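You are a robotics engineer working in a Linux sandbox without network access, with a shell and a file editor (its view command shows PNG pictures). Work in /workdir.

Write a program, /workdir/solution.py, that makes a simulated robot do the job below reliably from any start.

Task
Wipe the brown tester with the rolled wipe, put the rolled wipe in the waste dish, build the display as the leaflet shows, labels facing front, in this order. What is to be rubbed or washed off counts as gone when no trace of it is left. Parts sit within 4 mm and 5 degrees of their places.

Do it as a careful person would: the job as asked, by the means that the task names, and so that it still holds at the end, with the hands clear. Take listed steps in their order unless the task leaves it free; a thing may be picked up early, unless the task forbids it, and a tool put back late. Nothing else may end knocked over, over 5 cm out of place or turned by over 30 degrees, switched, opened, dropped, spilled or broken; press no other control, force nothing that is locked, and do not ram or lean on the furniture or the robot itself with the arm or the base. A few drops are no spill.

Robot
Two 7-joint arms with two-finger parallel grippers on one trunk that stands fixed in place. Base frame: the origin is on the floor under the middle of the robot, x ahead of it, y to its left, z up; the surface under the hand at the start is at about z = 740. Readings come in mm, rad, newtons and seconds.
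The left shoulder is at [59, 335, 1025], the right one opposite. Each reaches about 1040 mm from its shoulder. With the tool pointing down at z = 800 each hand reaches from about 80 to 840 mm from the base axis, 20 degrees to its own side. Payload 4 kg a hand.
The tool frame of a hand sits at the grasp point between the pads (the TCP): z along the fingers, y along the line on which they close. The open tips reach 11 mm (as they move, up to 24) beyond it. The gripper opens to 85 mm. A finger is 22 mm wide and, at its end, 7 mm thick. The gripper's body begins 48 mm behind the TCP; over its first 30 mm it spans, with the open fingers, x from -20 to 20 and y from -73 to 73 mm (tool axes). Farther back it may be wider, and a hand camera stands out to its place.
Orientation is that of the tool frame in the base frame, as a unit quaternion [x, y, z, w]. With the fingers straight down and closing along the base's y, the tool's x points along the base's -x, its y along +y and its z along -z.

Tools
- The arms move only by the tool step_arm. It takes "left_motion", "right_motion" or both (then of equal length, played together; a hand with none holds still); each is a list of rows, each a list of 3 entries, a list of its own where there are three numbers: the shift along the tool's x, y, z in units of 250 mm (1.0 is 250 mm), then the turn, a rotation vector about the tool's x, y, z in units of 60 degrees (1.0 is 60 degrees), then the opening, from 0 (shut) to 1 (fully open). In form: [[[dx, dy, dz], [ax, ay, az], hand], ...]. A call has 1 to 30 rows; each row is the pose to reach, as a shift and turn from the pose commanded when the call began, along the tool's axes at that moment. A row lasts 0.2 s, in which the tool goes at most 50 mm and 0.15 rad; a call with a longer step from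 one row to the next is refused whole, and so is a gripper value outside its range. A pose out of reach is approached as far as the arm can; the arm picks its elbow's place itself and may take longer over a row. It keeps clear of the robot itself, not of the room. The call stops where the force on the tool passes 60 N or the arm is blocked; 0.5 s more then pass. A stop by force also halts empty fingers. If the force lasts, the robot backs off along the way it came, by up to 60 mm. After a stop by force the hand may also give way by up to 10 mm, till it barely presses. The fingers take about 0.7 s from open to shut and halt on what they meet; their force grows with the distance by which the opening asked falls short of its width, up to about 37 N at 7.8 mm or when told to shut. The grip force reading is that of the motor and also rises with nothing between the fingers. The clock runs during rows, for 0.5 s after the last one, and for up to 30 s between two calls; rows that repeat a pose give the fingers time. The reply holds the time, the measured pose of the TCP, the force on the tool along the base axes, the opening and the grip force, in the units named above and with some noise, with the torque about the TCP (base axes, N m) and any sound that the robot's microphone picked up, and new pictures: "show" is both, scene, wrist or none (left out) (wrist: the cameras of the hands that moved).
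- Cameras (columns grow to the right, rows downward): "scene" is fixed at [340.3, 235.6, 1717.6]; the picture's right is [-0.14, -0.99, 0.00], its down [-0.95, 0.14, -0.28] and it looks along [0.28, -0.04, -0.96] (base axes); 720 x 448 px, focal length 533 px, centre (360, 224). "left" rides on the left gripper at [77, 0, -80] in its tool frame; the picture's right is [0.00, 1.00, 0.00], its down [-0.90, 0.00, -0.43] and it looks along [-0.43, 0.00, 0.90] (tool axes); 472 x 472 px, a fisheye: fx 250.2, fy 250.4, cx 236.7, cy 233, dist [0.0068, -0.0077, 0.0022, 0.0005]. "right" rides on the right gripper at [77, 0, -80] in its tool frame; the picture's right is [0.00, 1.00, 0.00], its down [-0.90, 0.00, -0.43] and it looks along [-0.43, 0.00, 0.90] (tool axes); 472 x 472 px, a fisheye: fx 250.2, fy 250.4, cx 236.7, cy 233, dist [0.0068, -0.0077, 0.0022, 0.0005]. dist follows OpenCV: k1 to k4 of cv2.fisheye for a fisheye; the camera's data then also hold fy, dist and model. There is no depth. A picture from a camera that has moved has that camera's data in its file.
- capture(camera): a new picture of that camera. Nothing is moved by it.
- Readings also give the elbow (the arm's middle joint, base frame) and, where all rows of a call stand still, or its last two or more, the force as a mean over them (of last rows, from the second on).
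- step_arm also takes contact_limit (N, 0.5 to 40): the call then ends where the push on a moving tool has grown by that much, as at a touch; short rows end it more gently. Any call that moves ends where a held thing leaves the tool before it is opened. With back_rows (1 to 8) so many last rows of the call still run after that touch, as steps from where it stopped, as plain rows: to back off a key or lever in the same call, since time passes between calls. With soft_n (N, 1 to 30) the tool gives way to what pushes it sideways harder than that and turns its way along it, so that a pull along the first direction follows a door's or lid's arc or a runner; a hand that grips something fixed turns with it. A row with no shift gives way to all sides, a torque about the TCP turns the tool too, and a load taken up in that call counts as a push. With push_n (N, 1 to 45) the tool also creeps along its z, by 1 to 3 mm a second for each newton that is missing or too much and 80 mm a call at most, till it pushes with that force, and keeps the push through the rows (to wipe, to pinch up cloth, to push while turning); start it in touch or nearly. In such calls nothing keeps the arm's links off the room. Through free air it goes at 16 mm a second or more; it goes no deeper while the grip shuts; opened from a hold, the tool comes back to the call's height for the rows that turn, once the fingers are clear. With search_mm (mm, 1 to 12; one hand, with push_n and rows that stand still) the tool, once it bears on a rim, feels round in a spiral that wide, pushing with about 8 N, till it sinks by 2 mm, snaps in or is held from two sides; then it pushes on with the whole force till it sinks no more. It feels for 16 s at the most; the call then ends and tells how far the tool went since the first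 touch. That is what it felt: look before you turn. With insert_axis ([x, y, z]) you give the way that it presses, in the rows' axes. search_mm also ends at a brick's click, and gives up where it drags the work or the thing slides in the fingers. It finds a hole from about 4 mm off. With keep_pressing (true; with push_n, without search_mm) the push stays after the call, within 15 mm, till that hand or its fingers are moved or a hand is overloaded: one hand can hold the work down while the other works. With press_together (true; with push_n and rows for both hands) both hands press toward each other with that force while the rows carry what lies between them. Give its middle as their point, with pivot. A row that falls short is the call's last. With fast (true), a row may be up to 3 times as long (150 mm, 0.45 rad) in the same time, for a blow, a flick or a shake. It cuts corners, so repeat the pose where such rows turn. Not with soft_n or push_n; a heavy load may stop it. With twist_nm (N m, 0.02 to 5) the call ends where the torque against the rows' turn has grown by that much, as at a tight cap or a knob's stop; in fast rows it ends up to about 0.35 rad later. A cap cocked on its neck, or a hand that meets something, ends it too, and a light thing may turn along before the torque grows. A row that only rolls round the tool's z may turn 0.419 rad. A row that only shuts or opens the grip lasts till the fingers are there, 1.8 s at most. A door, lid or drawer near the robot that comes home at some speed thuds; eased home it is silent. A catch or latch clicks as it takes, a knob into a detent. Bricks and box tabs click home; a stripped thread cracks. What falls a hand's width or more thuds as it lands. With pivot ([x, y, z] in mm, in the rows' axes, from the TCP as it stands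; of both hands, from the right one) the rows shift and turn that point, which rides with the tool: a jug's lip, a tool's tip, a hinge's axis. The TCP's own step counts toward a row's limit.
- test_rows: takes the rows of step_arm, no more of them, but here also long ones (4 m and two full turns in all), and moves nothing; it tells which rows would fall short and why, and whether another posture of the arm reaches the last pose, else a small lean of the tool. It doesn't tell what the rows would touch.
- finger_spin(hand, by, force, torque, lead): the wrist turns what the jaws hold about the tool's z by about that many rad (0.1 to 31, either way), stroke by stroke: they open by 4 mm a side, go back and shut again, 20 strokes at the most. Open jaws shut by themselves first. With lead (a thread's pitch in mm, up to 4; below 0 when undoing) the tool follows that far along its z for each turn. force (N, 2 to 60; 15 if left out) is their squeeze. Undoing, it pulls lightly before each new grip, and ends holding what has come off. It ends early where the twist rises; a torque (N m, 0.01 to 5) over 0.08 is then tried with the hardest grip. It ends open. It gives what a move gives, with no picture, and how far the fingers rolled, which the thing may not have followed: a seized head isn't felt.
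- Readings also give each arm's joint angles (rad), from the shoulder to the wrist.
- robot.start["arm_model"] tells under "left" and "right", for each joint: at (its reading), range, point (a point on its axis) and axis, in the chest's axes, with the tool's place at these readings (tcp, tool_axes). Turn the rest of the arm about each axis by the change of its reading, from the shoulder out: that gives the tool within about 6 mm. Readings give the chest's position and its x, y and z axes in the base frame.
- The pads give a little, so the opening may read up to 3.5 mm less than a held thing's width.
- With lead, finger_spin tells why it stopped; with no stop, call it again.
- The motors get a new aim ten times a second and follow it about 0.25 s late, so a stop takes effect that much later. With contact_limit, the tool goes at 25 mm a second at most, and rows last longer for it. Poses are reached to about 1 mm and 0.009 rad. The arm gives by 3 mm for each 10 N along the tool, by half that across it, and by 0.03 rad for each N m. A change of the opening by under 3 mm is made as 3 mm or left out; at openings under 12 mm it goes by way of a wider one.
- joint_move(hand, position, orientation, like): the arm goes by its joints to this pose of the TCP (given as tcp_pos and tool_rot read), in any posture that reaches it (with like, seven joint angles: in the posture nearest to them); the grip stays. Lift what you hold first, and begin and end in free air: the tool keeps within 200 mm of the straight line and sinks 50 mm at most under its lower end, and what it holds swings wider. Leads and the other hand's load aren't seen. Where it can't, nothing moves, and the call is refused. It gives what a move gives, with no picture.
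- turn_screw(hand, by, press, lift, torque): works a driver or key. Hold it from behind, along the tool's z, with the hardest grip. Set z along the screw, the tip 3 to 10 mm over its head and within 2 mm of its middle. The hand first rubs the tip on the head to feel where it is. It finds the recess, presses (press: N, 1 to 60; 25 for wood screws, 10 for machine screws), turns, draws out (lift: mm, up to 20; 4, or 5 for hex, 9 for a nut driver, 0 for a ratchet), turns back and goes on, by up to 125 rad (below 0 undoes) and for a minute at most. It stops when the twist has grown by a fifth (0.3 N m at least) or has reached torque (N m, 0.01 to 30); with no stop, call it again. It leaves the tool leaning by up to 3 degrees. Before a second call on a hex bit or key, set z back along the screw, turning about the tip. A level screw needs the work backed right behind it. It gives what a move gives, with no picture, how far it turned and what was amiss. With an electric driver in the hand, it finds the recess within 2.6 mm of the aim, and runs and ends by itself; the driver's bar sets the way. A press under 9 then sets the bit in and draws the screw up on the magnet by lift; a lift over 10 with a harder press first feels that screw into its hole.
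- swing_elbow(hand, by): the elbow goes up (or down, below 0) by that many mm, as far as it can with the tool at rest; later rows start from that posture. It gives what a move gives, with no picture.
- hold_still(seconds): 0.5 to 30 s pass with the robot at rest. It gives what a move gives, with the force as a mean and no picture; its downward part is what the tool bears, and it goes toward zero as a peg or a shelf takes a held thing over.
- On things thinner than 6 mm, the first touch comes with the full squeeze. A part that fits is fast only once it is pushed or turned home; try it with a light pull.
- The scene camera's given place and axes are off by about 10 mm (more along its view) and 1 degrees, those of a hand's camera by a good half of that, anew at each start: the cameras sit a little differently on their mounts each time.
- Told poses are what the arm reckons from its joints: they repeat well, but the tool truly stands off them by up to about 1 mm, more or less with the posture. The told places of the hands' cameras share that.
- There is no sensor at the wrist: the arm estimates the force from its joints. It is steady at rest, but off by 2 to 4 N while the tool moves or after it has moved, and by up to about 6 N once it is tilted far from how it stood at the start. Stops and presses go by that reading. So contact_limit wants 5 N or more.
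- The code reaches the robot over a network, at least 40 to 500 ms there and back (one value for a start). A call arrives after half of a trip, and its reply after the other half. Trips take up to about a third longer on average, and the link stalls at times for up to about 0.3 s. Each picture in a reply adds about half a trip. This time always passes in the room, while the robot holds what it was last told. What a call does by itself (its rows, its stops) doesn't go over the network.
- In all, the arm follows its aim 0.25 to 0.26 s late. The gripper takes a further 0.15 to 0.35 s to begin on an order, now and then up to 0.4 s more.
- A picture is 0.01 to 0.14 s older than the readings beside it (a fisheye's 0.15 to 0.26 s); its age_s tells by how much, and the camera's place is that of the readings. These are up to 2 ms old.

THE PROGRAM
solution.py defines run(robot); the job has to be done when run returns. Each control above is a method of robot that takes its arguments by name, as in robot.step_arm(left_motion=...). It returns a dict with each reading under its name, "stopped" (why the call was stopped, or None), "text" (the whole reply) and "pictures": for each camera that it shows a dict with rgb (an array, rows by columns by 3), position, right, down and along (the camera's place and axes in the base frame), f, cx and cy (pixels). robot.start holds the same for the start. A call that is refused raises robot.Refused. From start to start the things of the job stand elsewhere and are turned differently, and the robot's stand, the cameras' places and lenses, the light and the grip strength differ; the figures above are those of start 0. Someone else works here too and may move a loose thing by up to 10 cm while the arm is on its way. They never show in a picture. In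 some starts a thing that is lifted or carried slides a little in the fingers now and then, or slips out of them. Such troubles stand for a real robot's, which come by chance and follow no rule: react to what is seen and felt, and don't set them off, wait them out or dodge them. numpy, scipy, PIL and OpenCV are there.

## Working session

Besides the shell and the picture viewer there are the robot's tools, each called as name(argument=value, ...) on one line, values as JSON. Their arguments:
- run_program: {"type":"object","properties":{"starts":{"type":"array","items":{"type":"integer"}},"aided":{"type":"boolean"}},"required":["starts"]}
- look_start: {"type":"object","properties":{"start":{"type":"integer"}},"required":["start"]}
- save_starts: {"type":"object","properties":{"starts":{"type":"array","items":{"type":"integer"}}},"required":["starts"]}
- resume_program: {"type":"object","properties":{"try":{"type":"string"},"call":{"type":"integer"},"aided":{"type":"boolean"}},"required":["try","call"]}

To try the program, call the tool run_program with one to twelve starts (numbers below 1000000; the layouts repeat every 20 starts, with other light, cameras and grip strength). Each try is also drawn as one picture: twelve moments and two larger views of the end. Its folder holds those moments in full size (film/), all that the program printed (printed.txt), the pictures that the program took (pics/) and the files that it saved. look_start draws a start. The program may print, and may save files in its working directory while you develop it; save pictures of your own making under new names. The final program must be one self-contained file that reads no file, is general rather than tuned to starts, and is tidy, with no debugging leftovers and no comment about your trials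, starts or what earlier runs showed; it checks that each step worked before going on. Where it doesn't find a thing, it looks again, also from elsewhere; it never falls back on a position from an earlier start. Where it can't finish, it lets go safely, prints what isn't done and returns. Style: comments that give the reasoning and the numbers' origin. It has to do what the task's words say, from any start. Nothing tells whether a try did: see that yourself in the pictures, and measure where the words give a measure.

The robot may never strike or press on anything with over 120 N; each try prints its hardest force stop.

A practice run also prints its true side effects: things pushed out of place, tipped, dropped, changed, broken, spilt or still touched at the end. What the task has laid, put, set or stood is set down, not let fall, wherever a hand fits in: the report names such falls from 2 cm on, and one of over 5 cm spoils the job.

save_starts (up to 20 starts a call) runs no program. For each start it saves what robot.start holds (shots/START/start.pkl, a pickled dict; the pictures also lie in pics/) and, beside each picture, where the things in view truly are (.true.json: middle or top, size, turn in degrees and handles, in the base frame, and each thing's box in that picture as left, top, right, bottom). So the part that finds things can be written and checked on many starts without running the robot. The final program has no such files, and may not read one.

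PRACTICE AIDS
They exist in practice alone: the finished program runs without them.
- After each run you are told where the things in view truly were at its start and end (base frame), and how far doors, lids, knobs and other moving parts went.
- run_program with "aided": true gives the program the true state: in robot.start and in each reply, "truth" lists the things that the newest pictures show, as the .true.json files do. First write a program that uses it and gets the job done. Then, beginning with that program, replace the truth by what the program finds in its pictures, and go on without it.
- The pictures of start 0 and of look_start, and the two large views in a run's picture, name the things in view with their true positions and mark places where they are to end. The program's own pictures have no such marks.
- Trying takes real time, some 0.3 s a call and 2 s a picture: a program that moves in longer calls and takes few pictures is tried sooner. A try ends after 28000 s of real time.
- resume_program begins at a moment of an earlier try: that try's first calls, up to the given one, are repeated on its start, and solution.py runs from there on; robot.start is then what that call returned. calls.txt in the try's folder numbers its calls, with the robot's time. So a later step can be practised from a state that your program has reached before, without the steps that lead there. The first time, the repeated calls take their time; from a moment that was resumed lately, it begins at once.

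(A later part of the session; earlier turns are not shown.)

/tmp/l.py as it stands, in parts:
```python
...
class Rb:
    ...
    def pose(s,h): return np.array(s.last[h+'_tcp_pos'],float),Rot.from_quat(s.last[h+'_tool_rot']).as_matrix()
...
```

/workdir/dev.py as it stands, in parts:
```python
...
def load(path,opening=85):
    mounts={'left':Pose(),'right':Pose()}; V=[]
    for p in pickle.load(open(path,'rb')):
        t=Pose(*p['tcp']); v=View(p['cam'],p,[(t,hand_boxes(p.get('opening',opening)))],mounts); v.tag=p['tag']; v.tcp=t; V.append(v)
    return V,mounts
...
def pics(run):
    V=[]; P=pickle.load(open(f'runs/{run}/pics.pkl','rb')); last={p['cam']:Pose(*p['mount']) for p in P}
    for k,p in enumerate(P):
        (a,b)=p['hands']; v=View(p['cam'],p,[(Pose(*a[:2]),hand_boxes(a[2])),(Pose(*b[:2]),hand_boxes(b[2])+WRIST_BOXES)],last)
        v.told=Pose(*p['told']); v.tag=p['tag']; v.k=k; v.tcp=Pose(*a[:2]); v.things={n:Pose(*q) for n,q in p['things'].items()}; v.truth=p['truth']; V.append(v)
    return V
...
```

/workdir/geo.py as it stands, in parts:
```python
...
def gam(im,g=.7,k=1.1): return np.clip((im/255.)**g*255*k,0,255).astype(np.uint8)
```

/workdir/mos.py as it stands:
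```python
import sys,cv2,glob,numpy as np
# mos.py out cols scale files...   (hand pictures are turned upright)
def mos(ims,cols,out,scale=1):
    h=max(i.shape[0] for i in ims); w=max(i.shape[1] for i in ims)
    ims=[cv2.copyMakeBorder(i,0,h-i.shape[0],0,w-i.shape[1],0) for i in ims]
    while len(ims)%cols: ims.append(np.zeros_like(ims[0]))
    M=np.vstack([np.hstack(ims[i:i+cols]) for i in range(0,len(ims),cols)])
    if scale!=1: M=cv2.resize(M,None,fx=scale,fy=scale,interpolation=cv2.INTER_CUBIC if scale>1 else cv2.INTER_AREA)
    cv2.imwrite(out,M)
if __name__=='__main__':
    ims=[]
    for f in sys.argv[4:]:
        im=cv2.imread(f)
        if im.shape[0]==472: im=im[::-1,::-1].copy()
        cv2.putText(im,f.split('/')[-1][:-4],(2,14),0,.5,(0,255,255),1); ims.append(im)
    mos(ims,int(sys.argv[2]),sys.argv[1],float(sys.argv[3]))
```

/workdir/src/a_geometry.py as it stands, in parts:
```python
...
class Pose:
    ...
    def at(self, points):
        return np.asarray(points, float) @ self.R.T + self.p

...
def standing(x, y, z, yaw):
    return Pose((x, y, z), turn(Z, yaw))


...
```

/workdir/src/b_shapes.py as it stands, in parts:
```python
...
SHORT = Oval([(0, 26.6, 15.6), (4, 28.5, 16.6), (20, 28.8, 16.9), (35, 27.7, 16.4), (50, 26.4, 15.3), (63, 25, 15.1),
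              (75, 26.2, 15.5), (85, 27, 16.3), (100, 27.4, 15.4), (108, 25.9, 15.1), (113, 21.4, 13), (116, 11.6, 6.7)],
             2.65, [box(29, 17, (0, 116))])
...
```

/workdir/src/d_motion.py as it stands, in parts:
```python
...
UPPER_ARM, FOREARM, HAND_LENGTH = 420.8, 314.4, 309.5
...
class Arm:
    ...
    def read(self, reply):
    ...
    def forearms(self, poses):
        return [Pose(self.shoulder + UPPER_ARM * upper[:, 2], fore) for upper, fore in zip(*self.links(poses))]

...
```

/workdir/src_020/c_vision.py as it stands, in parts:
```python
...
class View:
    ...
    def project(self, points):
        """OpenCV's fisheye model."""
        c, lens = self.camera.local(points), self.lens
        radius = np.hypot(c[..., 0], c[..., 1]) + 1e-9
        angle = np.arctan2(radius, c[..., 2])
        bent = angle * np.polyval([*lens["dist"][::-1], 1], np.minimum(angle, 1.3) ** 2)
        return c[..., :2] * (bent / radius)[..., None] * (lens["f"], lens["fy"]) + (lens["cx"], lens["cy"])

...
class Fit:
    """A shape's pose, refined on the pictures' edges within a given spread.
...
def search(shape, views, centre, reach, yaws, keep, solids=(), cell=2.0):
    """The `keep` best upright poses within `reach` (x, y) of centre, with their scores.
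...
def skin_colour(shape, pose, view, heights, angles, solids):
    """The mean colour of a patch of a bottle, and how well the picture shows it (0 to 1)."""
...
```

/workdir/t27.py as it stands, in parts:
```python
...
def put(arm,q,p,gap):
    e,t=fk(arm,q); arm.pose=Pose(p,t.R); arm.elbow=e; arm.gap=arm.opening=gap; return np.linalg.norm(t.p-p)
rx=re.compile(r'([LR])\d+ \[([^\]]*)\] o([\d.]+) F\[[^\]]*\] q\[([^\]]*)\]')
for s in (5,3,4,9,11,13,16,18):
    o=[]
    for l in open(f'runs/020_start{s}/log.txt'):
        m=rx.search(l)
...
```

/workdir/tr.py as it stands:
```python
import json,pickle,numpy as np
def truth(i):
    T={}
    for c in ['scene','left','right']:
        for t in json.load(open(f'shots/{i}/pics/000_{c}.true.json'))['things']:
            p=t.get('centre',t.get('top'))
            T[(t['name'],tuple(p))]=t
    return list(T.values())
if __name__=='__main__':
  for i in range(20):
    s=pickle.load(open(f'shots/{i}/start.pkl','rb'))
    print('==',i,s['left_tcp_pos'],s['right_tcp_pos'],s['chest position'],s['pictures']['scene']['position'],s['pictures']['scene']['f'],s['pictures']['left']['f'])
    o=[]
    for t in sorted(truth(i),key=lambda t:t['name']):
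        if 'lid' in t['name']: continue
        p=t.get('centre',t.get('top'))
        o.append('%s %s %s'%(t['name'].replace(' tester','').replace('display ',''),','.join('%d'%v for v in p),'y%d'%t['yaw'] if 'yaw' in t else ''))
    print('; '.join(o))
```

```bash
cd /workdir; grep -E " L[0-9]+ \[" runs/020_start13/log.txt | grep -B14 -A1 "#244 " | sed -E 's/F\[[^]]*\]//' | cut -c1-150; cat > t28.py <<'E'
exec(open('t27.py').read().split('for s in')[0])
# how far is the real elbow from the predicted one
for s in (3,4,9,11,13,16,18):
    o=[]
    for l in open(f'runs/020_start{s}/log.txt'):
        m=rx.search(l)
        if not m or 'travel' not in l: continue
        a=L if m[1]=='L' else R; q=np.array(m[4].split(),float); put(a,q,np.array(m[2].split(),float),float(m[3]))
        d=np.linalg.norm(a.forearms([a.pose])[0].p-a.elbow); w=a.pose.at((0,0,-HAND_LENGTH))
        if d>70: o.append('%s%s:%d(w%d,%d,%d q%.1f,%.1f)'%(m[1],l.split()[1],d,*w,q[1],q[3]))
    print(s,' '.join(o))
E
python3 t28.py
```

```text
 471.5 #202   pick/set_opening   L1 [748.5 -49.4 890.8] o29.5  q[ 0.5  1.1 -0.6  0.6  0.8  1.2 -0.9] 
 473.1 #203   pick/move   L4 [748.2 -49.3 912.5] o29.5  q[ 0.5  1.1 -0.6  0.6  0.8  1.2 -0.9] 
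 480.1 #204   place/travel   L30 [599.7 169.2 995. ] o29.5  q[-0.1  0.5 -0.6  1.6  0.6  0.8 -0.8] 
 481.6 #205   place/travel   L4 [643.  169.9 940.2] o29.5  q[-0.   0.6 -0.6  1.6  0.7  0.8 -0.9] 
 497.5 #211   settle/move   L2 [642.7 170.1 932.5] o29.5  q[-0.   0.6 -0.6  1.6  0.7  0.7 -0.9] 
 499.1 #212   place/move  {'contact_limit': 8} L4 [643.1 169.1 921.9] o29.5  q[-0.   0.6 -0.5  1.6  0.8  0.7 -0.9] stopped in row 4 (left hand): the f
 500.9 #213   release/set_opening   L1 [643.1 169.1 921.9] o44.8  q[-0.   0.6 -0.5  1.6  0.8  0.7 -0.9] 
 502.4 #214   release/withdraw   L4 [643.1 169.4 982.2] o44.8  q[-0.   0.6 -0.6  1.5  0.7  0.9 -0.8] 
 510.4 #218   park/travel   L20 [ 449.8  520.2 1009.3] o44.8  q[-0.7  0.4 -0.3  1.6  0.1  1.2 -1.1] 
 542.8 #230   look/travel   L25 [ 441.9  285.4 1009.2] o44.8  q[-0.8 -0.1 -0.9  2.2 -0.   0.5  1.2] 
 548.2 #231   look/travel   L24 [ 432.9   50.5 1009. ] o44.8  q[-1.1 -0.6 -1.8  2.2  1.1  0.2  2. ] 
 550.6 #232   look/travel   L5 [502.6  40.5 997.7] o44.8  q[-1.4 -0.6 -2.   2.1  1.7  0.2  1.6] 
 561.6 #240   look/travel   L11 [509.2 122.5 968.5] o44.8  q[-1.9 -0.4 -2.   2.2  1.5 -0.5  2.2] 
 569.0 #243   park/travel   L24 [478.7 322.1 987.1] o44.8  q[-2.2 -0.6 -1.5  2.   2.1 -1.3 -0.7] 
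 574.7 #244   park/travel   L25 [ 446.8  521.1 1006. ] o44.8  q[-2.9 -1.2 -1.1  1.6  2.  -2.  -3.1] 
 587.5 #245   settle_label/park joint_move  L0 [ 449.6  519.6 1010.2] o44.8  q[-1.1  0.5 -1.   1.6  0.5  1.3 -1.5] 
3 L#1:125(w459,380,1317 q0.3,1.6) L#2:166(w431,522,1319 q0.3,1.6) R#4:81(w505,-311,1327 q0.4,1.5) R#5:132(w505,-362,1309 q0.4,1.5) R#7:112(w526,-198,1305 q0.5,1.3) R#9:90(w497,-30,1305 q0.6,1.2) R#15:96(w354,-214,1294 q0.2,2.0) R#21:139(w433,-53,1222 q0.5,1.5) R#23:166(w430,-522,1318 q0.3,1.6) L#33:143(w509,341,1305 q0.9,1.5) L#35:156(w361,419,1292 q0.8,2.0) L#37:158(w471,105,1233 q1.0,1.6) L#39:73(w442,132,1220 q0.8,1.7) L#43:133(w708,423,1220 q1.3,0.8) R#60:76(w468,-340,1204 q0.8,1.8) L#64:126(w625,268,1227 q1.1,1.1) R#73:95(w647,-226,1187 q1.1,1.2) L#85:94(w709,378,1222 q1.2,0.8) L#110:126(w582,331,1158 q1.1,1.4) L#119:119(w560,25,1158 q1.2,1.1) R#147:95(w601,112,1246 q1.1,0.6) L#148:113(w377,354,1288 q0.7,2.0) L#149:174(w326,192,1220 q0.9,2.2) L#158:167(w331,165,1215 q0.9,2.2) L#161:149(w387,339,1283 q0.8,2.0) L#176:108(w397,305,1296 q0.7,2.0) L#177:117(w304,129,1200 q0.8,2.0) L#184:150(w345,124,1217 q0.9,2.1) L#187:147(w390,317,1283 q0.8,2.0) R#190:106(w421,-216,1151 q0.9,2.0) R#192:94(w529,-254,1215 q0.9,1.4) L#202:120(w350,317,1288 q0.7,2.1) L#216:117(w332,294,1272 q0.7,2.1) R#222:117(w563,-170,1233 q1.0,1.3) L#230:97(w452,424,1151 q0.9,1.9) L#237:95(w485,450,1121 q1.0,1.9) L#254:111(w355,287,1270 q0.7,2.1) L#255:93(w272,95,1166 q0.8,2.1) L#262:89(w264,71,1169 q0.8,2.1)
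4 L#1:143(w434,370,1334 q0.2,1.7) L#2:176(w434,513,1318 q0.3,1.6) R#4:74(w496,-330,1327 q0.4,1.5) R#5:111(w504,-344,1308 q0.4,1.5) R#7:87(w517,-184,1304 q0.5,1.3) R#9:75(w504,-44,1303 q0.6,1.2) R#21:124(w456,-58,1233 q0.5,1.6) R#23:139(w438,-513,1319 q0.3,1.6) L#32:143(w509,341,1305 q0.9,1.5) L#34:156(w361,420,1292 q0.8,2.0) L#36:159(w469,104,1233 q1.0,1.6) L#38:73(w441,131,1220 q0.8,1.7) L#42:126(w724,422,1221 q1.3,0.8) R#58:111(w535,-433,1156 q0.6,1.7) R#61:142(w433,-523,1317 q0.3,1.6) L#62:110(w634,276,1226 q1.1,1.0) R#82:149(w441,-505,1317 q0.3,1.6) L#83:94(w702,387,1218 q1.2,0.6) R#93:170(w331,-207,1309 q0.0,2.1) R#106:176(w293,-206,1262 q0.0,2.1) R#107:142(w430,-522,1318 q0.3,1.6) L#108:148(w624,342,1159 q1.2,1.4) L#117:113(w572,15,1159 q1.2,1.2) R#118:179(w267,-233,1225 q0.0,2.3) R#141:102(w417,-269,1127 q0.6,2.1) L#155:112(w376,338,1288 q0.7,1.9) L#156:172(w316,193,1211 q0.9,2.1) L#165:165(w332,166,1213 q0.9,2.2) L#168:142(w409,357,1287 q0.8,2.0) R#170:73(w459,-171,1245 q0.5,1.8) L#185:112(w379,316,1289 q0.7,1.9) L#186:116(w304,131,1199 q0.8,2.0) L#193:150(w345,125,1216 q0.9,2.1) L#196:147(w391,317,1283 q0.8,2.0) L#213:120(w351,317,1288 q0.7,2.1) R#227:84(w450,-521,1318 q0.4,1.6) L#228:89(w458,27,1252 q0.9,1.3) R#251:73(w442,-528,1319 q0.4,1.6) L#288:121(w471,442,1138 q1.0,1.9) L#295:113(w471,443,1120 q1.0,1.9) L#313:190(w375,295,1272 q0.9,2.1) L#314:137(w282,100,1172 q0.9,2.1) L#323:85(w253,79,1155 q0.8,2.1)
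9 L#1:125(w440,503,1318 q0.3,1.6) R#2:129(w539,-263,1319 q0.4,1.5) R#3:179(w525,-363,1309 q0.4,1.5) R#5:139(w549,-167,1309 q0.5,1.4) R#7:129(w522,-3,1309 q0.6,1.3) R#9:94(w582,-123,1309 q0.6,1.2) R#13:145(w344,-226,1290 q0.1,2.0) R#17:115(w469,0,1226 q0.6,1.4) R#19:163(w457,33,1229 q0.7,1.3) R#21:202(w476,-517,1318 q0.4,1.6) L#23:102(w535,630,1308 q0.6,1.2) L#25:111(w554,447,1309 q0.5,1.4) L#27:108(w492,287,1305 q0.4,1.6) L#33:98(w343,438,1288 q0.2,2.0) L#37:104(w418,194,1217 q0.4,1.8) L#39:156(w456,168,1234 q0.4,1.8) R#52:107(w630,-340,1190 q1.1,1.2) R#73:90(w629,-120,1194 q1.1,1.1) L#129:143(w449,478,1307 q0.3,1.6) L#130:148(w442,505,1319 q0.3,1.6) L#146:174(w408,535,1146 q1.1,1.9) L#155:175(w411,525,1141 q1.1,1.9) L#184:83(w452,521,1319 q0.4,1.6) L#211:84(w480,529,1319 q0.4,1.6) R#226:103(w377,-306,1260 q0.7,1.9) R#227:111(w354,-58,1184 q0.9,1.9) R#236:139(w362,-65,1165 q1.0,1.9) L#239:83(w451,521,1319 q0.4,1.6) R#240:85(w368,-216,1156 q0.8,2.2) R#242:97(w535,-237,1218 q0.9,1.6) R#243:72(w564,-273,1222 q0.9,1.4)
11 L#1:164(w458,393,1321 q0.3,1.6) L#2:205(w477,527,1318 q0.4,1.6) R#4:94(w498,-336,1305 q0.4,1.5) R#5:128(w506,-349,1309 q0.4,1.5) R#7:112(w526,-197,1305 q0.5,1.3) R#9:92(w506,-33,1306 q0.6,1.2) R#15:97(w344,-249,1286 q0.2,2.0) R#21:117(w478,-7,1234 q0.6,1.4) R#23:166(w431,-523,1318 q0.3,1.6) L#33:143(w509,341,1305 q0.9,1.5) L#35:156(w361,419,1292 q0.8,2.0) L#37:167(w474,134,1237 q1.0,1.7) L#39:80(w450,154,1227 q0.8,1.8) L#43:122(w701,475,1224 q1.3,0.6) L#63:103(w652,318,1227 q1.1,1.0) L#71:79(w641,201,1191 q1.1,1.0) R#72:92(w616,-184,1171 q1.1,1.1) L#110:143(w615,418,1159 q1.2,1.3) L#117:98(w551,54,1155 q1.1,1.3) L#162:103(w452,539,1318 q0.4,1.6) L#190:93(w461,512,1319 q0.4,1.6) L#218:94(w492,520,1318 q0.4,1.6) R#220:74(w396,-164,1174 q0.8,2.0) L#241:102(w453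,540,1321 q0.4,1.6) R#255:88(w375,-292,1230 q0.3,2.1) R#257:85(w479,-545,1197 q0.9,1.6) R#267:99(w528,-91,1305 q0.9,1.3) R#269:72(w355,-223,1293 q0.6,2.0) R#280:112(w500,-104,1300 q0.9,1.3) R#282:116(w350,-234,1290 q0.7,2.0)
13 L#1:149(w484,404,1337 q0.3,1.6) L#2:191(w421,518,1318 q0.3,1.6) R#4:130(w537,-269,1320 q0.4,1.5) R#5:179(w525,-363,1309 q0.4,1.5) R#7:145(w554,-183,1309 q0.5,1.4) R#9:129(w522,-2,1308 q0.6,1.3) R#11:94(w581,-123,1309 q0.6,1.2) R#15:145(w345,-225,1289 q0.1,2.0) R#19:83(w476,49,1226 q0.7,1.3) R#21:137(w469,83,1231 q0.8,1.1) R#23:190(w476,-529,1318 q0.4,1.6) R#24:190(w476,-529,1318 q0.4,1.6) L#34:143(w509,341,1305 q0.9,1.5) L#36:156(w361,419,1292 q0.8,2.0) L#38:177(w454,256,1229 q1.0,1.8) L#40:100(w444,230,1228 q0.8,1.9) L#44:109(w676,489,1230 q1.2,0.8) L#45:95(w676,523,1228 q1.2,0.7) R#54:96(w652,-289,1192 q1.1,1.2) L#65:99(w649,440,1228 q1.1,1.1) L#90:72(w693,522,1223 q1.2,0.5) L#111:92(w601,513,1160 q1.1,1.3) L#135:75(w472,536,1318 q0.4,1.6) R#137:171(w558,-443,1233 q1.1,1.6) R#138:115(w657,-529,1128 q1.3,1.0) R#140:80(w719,-231,1262 q1.2,0.5) R#150:81(w518,91,1246 q1.1,0.9) R#151:78(w491,114,1205 q1.1,1.0) L#165:115(w564,123,1247 q1.0,1.3) R#176:190(w399,-287,1297 q0.9,2.0) R#177:124(w323,-51,1191 q0.9,1.9) R#178:104(w317,-12,1164 q0.9,1.9) R#187:89(w313,-22,1123 q0.9,1.9) L#190:84(w489,523,1318 q0.4,1.6) R#191:110(w431,-14,1147 q1.0,1.7) R#193:169(w423,-288,1267 q0.9,1.9) R#194:72(w465,-513,1317 q0.7,1.6) R#206:200(w323,-231,1275 q0.9,2.1) R#207:107(w251,3,1167 q0.9,1.9) R#208:75(w242,68,1157 q0.9,1.8) L#218:99(w458,531,1318 q0.4,1.6) R#219:90(w393,-81,1101 q1.0,1.9) R#221:185(w549,-113,1213 q1.2,1.4) R#222:170(w573,-133,1225 q1.2,1.2) R#229:141(w524,114,1226 q1.3,0.9) L#230:208(w291,278,1279 q-0.1,2.2) L#231:347(w171,55,1174 q-0.6,2.2) L#232:322(w233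,49,1149 q-0.6,2.1) L#240:290(w324,219,1196 q-0.4,2.2) L#243:375(w386,396,1273 q-0.6,2.0) L#244:465(w448,522,1315 q-1.2,1.6) R#246:108(w232,34,1006 q1.2,2.1) R#248:164(w434,-526,1318 q0.9,1.6) L#257:78(w547,211,1194 q0.9,1.6) R#258:365(w364,-334,1258 q1.3,2.1) R#259:243(w275,-62,1154 q1.2,2.1) R#260:175(w282,-40,1124 q1.1,2.1) R#268:210(w282,-31,1118 q1.2,2.1)
16 L#1:125(w456,387,1324 q0.3,1.6) L#2:166(w431,522,1318 q0.3,1.6) R#4:98(w519,-310,1317 q0.4,1.5) R#5:139(w507,-336,1309 q0.4,1.5) R#7:129(w528,-192,1305 q0.5,1.3) R#9:120(w516,-41,1305 q0.6,1.2) R#11:87(w556,-165,1304 q0.6,1.1) R#15:138(w335,-229,1286 q0.1,2.0) R#19:79(w462,-18,1220 q0.6,1.4) R#21:146(w480,19,1234 q0.7,1.3) R#23:176(w433,-513,1319 q0.3,1.6) L#33:143(w509,340,1305 q0.9,1.5) L#35:156(w360,419,1291 q0.8,2.0) L#37:172(w460,198,1231 q1.0,1.7) L#39:88(w444,189,1227 q0.8,1.8) L#43:116(w678,423,1228 q1.2,1.0) L#44:116(w688,402,1228 q1.2,0.9) L#51:79(w643,1,1214 q1.2,0.7) R#53:95(w631,-354,1172 q1.1,1.2) L#65:128(w628,316,1227 q1.1,1.2) L#72:93(w680,221,1192 q1.1,1.1) L#85:120(w703,374,1224 q1.2,0.8) L#94:74(w662,132,1304 q1.1,0.5) L#108:151(w601,409,1159 q1.2,1.4) L#117:122(w557,117,1158 q1.1,1.4) L#132:131(w557,118,1182 q1.1,1.4) L#141:105(w558,118,1157 q1.1,1.4)
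18 L#1:145(w466,371,1317 q0.3,1.6) L#2:173(w436,503,1318 q0.3,1.6) R#4:100(w500,-356,1307 q0.4,1.5) R#6:72(w506,-192,1301 q0.5,1.3) R#12:70(w509,-78,1304 q0.8,1.3) R#16:82(w508,-109,1232 q0.9,1.5) R#20:92(w492,-53,1239 q0.6,1.5) R#22:128(w433,-513,1318 q0.3,1.6) L#31:143(w509,340,1305 q0.9,1.5) L#33:156(w361,419,1292 q0.8,2.0) L#35:146(w475,113,1233 q1.0,1.6) L#37:72(w443,130,1220 q0.8,1.7) L#41:113(w715,467,1219 q1.3,0.7) R#50:83(w579,-365,1227 q0.6,1.6) R#61:125(w440,-504,1318 q0.3,1.6) L#62:111(w639,311,1226 q1.1,1.0) R#81:142(w435,-524,1319 q0.3,1.6) L#82:84(w702,426,1218 q1.2,0.6) R#90:171(w299,-204,1289 q0.0,2.0) R#102:140(w318,-235,1277 q0.1,2.1) R#103:114(w461,-531,1320 q0.4,1.6) L#104:136(w628,378,1158 q1.2,1.4) L#113:114(w568,15,1158 q1.2,1.2) R#114:144(w285,-237,1234 q0.1,2.3) R#128:91(w449,-255,1162 q0.5,1.8) R#131:80(w669,-365,1257 q0.8,1.1) L#142:112(w377,338,1288 q0.7,1.9) L#143:171(w316,192,1209 q0.9,2.1) L#152:166(w331,166,1214 q0.9,2.2) L#155:143(w408,357,1288 q0.8,2.0) R#157:94(w440,-96,1245 q0.5,1.6) R#158:75(w395,-142,1116 q0.6,2.1) L#171:112(w379,316,1289 q0.7,1.9) L#172:117(w303,131,1199 q0.8,2.0) L#181:155(w335,109,1217 q0.9,2.1) L#184:148(w389,316,1284 q0.8,2.0) R#186:91(w425,-170,1243 q0.4,1.9) R#187:73(w376,-209,1091 q0.6,2.2) L#200:121(w349,318,1289 q0.7,2.1) L#213:118(w330,296,1272 q0.7,2.1) R#216:95(w317,160,1178 q0.8,1.3) R#218:92(w364,-98,1219 q0.4,1.9) R#222:103(w452,-540,1317 q0.4,1.6)
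```

```bash
cd /workdir; cat > t29.py <<'E'
from dev import *
ims=[]
for s in (0,20,40,60,80,120):
    V,M=load(f'runs/014_start{s}/pics.pkl'); v=V[-1]; R=[x for x in V if x.hand=='right']
    g=standing(510,110,740,-45)
    f=max((Fit(SHORT,g+(x,y,0),[v],(4,4,3,1,1,3)) for x in(-6,0,6) for y in (-6,0,6)),key=lambda f:f.support)
    c=v.project(f.pose.at((0,0,100))).astype(int); im=np.ascontiguousarray(v.lens['rgb'][c[1]-70:c[1]+70,c[0]-70:c[0]+70]); b=cv2.GaussianBlur(im.astype(np.float32),(0,0),1.2)
    r=np.log(b[...,2]/b[...,0]+1e-3); hm=cv2.applyColorMap(np.clip((r+.5)/.5*255,0,255).astype(np.uint8),cv2.COLORMAP_TURBO)
    col=[cv2.resize(x,None,fx=1.75,fy=1.75,interpolation=cv2.INTER_CUBIC) for x in (gam(im[...,::-1].copy()),hm)]
    col.append(cv2.resize(gam(R[0].lens['rgb'][...,::-1].copy()),(245,245)))
    ims.append(np.vstack(col)); print(s,round(f.support,2),[(round(float(np.log(c[2]/c[0])),3),int(c[0])) for c in (skin_colour(SHORT,f.pose,v,z,range(0,360,15),[])[0] for z in ((114,115,115.9),(109,111),(96,99,102)))])
cv2.imwrite('v/a.png',np.hstack(ims))
E
python3 t29.py
```

```text
0 0.73 [(-0.177, 161), (-0.208, 131), (-0.33, 109)]
20 0.68 [(-0.22, 193), (-0.253, 163), (-0.363, 139)]
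40 0.72 [(-0.176, 231), (-0.217, 195), (-0.286, 157)]
60 0.37 [(-0.187, 134), (-0.249, 144), (-0.299, 178)]
80 0.65 [(-0.196, 212), (-0.228, 181), (-0.289, 147)]
120 0.47 [(-0.268, 177), (-0.305, 154), (-0.376, 126)]
```

View /workdir/v/a.png

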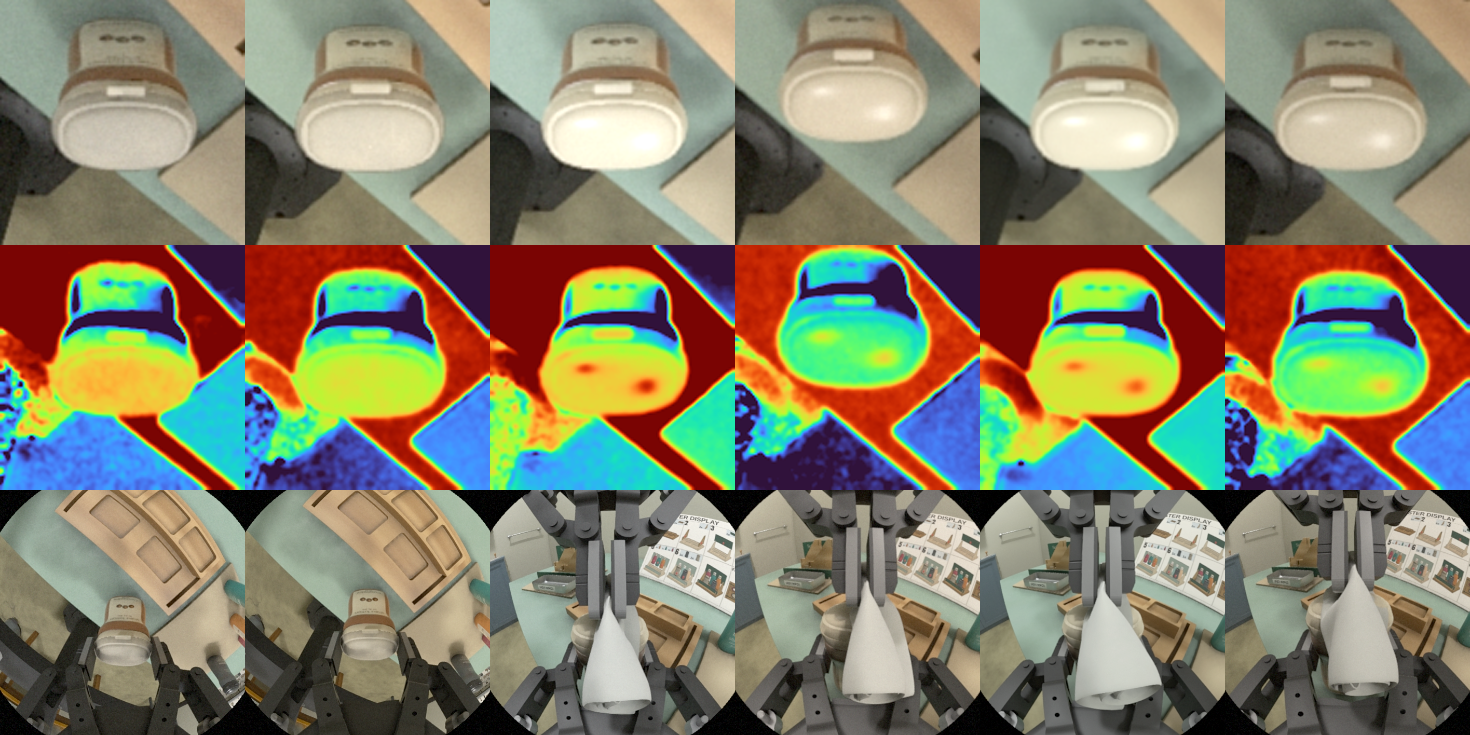

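```bash
cd /workdir; wc -l src/*.py; cat mk.sh; cat dev.py; cat lg.sh; ls
```

```text
  134 src/a_geometry.py
  150 src/b_shapes.py
  192 src/c_vision.py
  299 src/d_motion.py
  231 src/e_finder.py
  199 src/f_job.py
   73 src/z_debug.py
 1278 total
#!/bin/bash
# mk.sh [final] : joins src into solution.py
cd /workdir; if [ "$1" = final ]; then cat src/[a-h]_*.py > solution.py; else cat src/[a-h]_*.py src/z_debug.py $@ > solution.py; fi; python3 -m py_compile solution.py && wc -l solution.py
import sys,pickle,json,glob,time
src=''.join(open(f).read() for f in sorted(glob.glob('/workdir/src/[a-h]_*.py')))
exec(src)
from mos import mos
from geo import gam
np.set_printoptions(precision=2,suppress=True,linewidth=170)
def load(path,opening=85):
    mounts={'left':Pose(),'right':Pose()}; V=[]
    for p in pickle.load(open(path,'rb')):
        t=Pose(*p['tcp']); v=View(p['cam'],p,[(t,hand_boxes(p.get('opening',opening)))],mounts); v.tag=p['tag']; v.tcp=t; V.append(v)
    return V,mounts
def draw(v,items,scale=2,solids=(),crop=None):
    im=cv2.resize(gam(np.ascontiguousarray(v.lens['rgb'][...,::-1])),None,fx=scale,fy=scale,interpolation=cv2.INTER_CUBIC); al=[]
    for sh,pose in items:
        P=pose.at(sh.outline(pose.local(v.camera.p))[0]); ok=v.sees(P,[*solids,(pose,sh.hiders)])
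        for u,o in zip(v.project(P),ok):
            if o: cv2.circle(im,tuple(int(a) for a in ((u+.5)*scale-.5)*16),int(16*.8),(255,0,255) ,-1,cv2.LINE_AA,4); al.append(u)
    if crop:
        c=((np.min(al,0)+np.max(al,0))/2*scale).astype(int) if al else np.array([236*scale]*2); im=cv2.copyMakeBorder(im,crop,crop,crop,crop,0)[c[1]:c[1]+2*crop,c[0]:c[0]+2*crop]
    return np.ascontiguousarray(im[::-1,::-1])
import re
BY={1:120,2:20,3:20,4:20,5:220,6:20,7:20,8:20,9:120,10:120}
def refine_shape(build,P,free,groups,spread,windows=(4,3,2,1.5,1,1,1),verbose=True,reg=.05):
    # groups: list of [pose, views, solids]
    P=dict(P)
    for window in windows:
        sh=build(P); alt=[build({**P,k:P[k]+1e-3}) for k in free]; H=np.eye(len(free))*reg; g=np.zeros(len(free)); sup=[]
        for G in groups:
            f=Fit(sh,G[0],G[1],spread,G[2],windows=(window,window)); pose=f.pose; sup.append(f.support); G[3:]=[pose]
            if spread[0]>5: G[0]=pose
            Js=[];Jp=[];o=[];c=[]
            for v in G[1]:
                eye=pose.local(v.camera.p); pts=sh.outline(eye)[0]; seen=v.sees(pose.at(pts),[*G[2],(pose,sh.hiders)])
                if not seen.any(): continue
                off,cr,sl=measure(sh,pose,v,G[2],window)
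                D=[]
                for a in alt:
                    q=a.outline(eye)[0]; D.append((q-pts)[seen]/1e-3 if q.shape==pts.shape else 0*pts[seen])
                D=np.array(D); D[np.abs(D)>20]=0
                Js.append(np.einsum('kni,ni->nk',D,sl[:,:3])); Jp.append(sl); o.append(off); c.append(cr)
            if not o: continue
            Js,Jp,o,c=map(np.concatenate,(Js,Jp,o,c)); w=c/(1+(2*o/window)**2)/window**2
            A=Jp.T@(Jp*w[:,None])+np.diag(np.r_[spread[:3],np.radians(spread[3:])]**-2.); B=Jp.T@(Js*w[:,None])
            H+=Js.T@(Js*w[:,None])-B.T@np.linalg.solve(A,B); g+=Js.T@(w*o)
        d=np.linalg.solve(H,g)
        for k,x in zip(free,d): P[k]+=float(np.clip(x,-3,3))
        if verbose: print(window,'support %.3f'%np.mean(sup),'step %.2f'%np.abs(d).max())
    print({k:round(P[k],2) for k in free}); print('sd',np.sqrt(np.diag(np.linalg.inv(H))))
    return P
from tr import truth
BY[1]=170
def calibrated(i,run='016'):
    V,M=load(f'runs/{run}_start{i}/pics.pkl'); f=f'v/mount{run}_{i}.pkl'
    import os
    if not os.path.exists(f):
        pickle.dump({h:(lambda m:(m[0].p,m[0].R,m[1].p))(calibrate([v for v in V if v.hand==h],standing(625,BY[i%20],740,-90))) for h in M},open(f,'wb'))
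    for h,m in pickle.load(open(f,'rb')).items():
        M[h]=Pose(*m[:2])
        for v in V:
            if v.hand==h: v.told=v.told+(np.array([625,BY[i%20],740])-m[2])
    return V
def things(i):
    o={}
    for t in truth(i):
        if 'centre' not in t or 'lid' in t['name']: continue
        n=t['name'].split()[-1 if 'tester' not in t['name'] and 'header' not in t['name'] else 0]
        if n=='wipe':
            c=np.array(t['own_corners']); o[n]=standing(*t['centre'][:2],748,azimuth(c[1]+c[2]-c[0]-c[3])); continue
        if n in o: n+='2'
        o[n]=standing(*t['centre'][:2],t['foot_top_z'][0],t['yaw'])
    return o
def rect(v,pose,xr,zr,res=4,plane='xz',at=0):
    a=np.arange(xr[0],xr[1],1/res)[None,:,None]; b=np.arange(zr[1],zr[0],-1/res)[:,None,None]
    P={'xz':a*X+b*Z+at*Y,'xy':a*X+b*Y+at*Z,'yz':a*Y+b*Z+at*X}[plane]
    return gam(cv2.remap(np.ascontiguousarray(v.lens['rgb'][...,::-1]),v.project(pose.at(P)).astype(np.float32),None,cv2.INTER_CUBIC))
from geo import grid
SHAPES=lambda n: {'base':BASE,'header':HEADER,'rail':RAIL,'dish':DISH,'wipe':WIPE}.get(n) or (CHEEK if 'cheek' in n else TALL if n in HUES else SHORT)
def pics(run):
    V=[]; P=pickle.load(open(f'runs/{run}/pics.pkl','rb')); last={p['cam']:Pose(*p['mount']) for p in P}
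    for k,p in enumerate(P):
        (a,b)=p['hands']; v=View(p['cam'],p,[(Pose(*a[:2]),hand_boxes(a[2])),(Pose(*b[:2]),hand_boxes(b[2])+WRIST_BOXES)],last)
        v.told=Pose(*p['told']); v.tag=p['tag']; v.k=k; v.tcp=Pose(*a[:2]); v.things={n:Pose(*q) for n,q in p['things'].items()}; v.truth=p['truth']; V.append(v)
    return V
def solids_of(v,skip=()): return [(p,SHAPES(n).boxes) for n,p in v.things.items() if n not in skip]
def anchor(v):
    b=v.things['base']; f=Fit(BASE,b,[v],(2,2,1,.2,.2,.2),solids_of(v,['base'])); v.told=b*f.pose.inverse()*v.told; return f
def ruler(im,xr,zr,res,step=10):
    im=np.ascontiguousarray(im)
    for x in range(int(np.ceil(xr[0]/step))*step,int(xr[1]),step):
        u=int((x-xr[0])*res); cv2.line(im,(u,0),(u,6),(0,255,255),1); cv2.putText(im,str(x),(u-8,16),0,.33,(0,255,255),1)
        for z in range(int(np.ceil(zr[0]/step))*step,int(zr[1]),step): cv2.circle(im,(u,int((zr[1]-z)*res)),1,(255,0,255),-1)
    for z in range(int(np.ceil(zr[0]/step))*step,int(zr[1]),step): cv2.putText(im,str(z),(0,int((zr[1]-z)*res)+3),0,.33,(0,255,255),1)
    return im
#!/bin/bash
# lg.sh run : the main events of a log
grep -E "PLAN|DROPPED|joint_move|GAUGE|INSPECT|EXC|TRUTH|contact_limit|REFUSED|FIND_AGAIN|READ_LABEL|refit|stopped|END|reach|click|thud" /workdir/runs/$1/log.txt | sed -E "s/stopped in row ([0-9]+) .*as was asked.*/touch\1/; s/\{'contact_limit': ([0-9]+)\}/cl\1/; s/ q\[[^]]*\]//; s/ +/ /g; s/^ ?[0-9.]+ //" | cut -c1-${2:-170}
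__pycache__
ba.py
crop.py
dev.py
dry.py
exp.py
exp_wipe.py
fake.py
geo.py
kin.py
lg.sh
lib0.py
lib1.py
mk.sh
mos.py
pics
runs
shots
solution.py
src
src_020
start0
t1.py
t10.py
t11.py
t12.py
t13.py
t14.py
t15.py
t16.py
t17.py
t18.py
t19.py
t2.py
t20.py
t21.py
t22.py
t23.py
t24.py
t25.py
t26.py
t27.py
t28.py
t29.py
t3.py
t4.py
t5.py
t6.py
t7.py
t8.py
t9.py
tr.py
v
```

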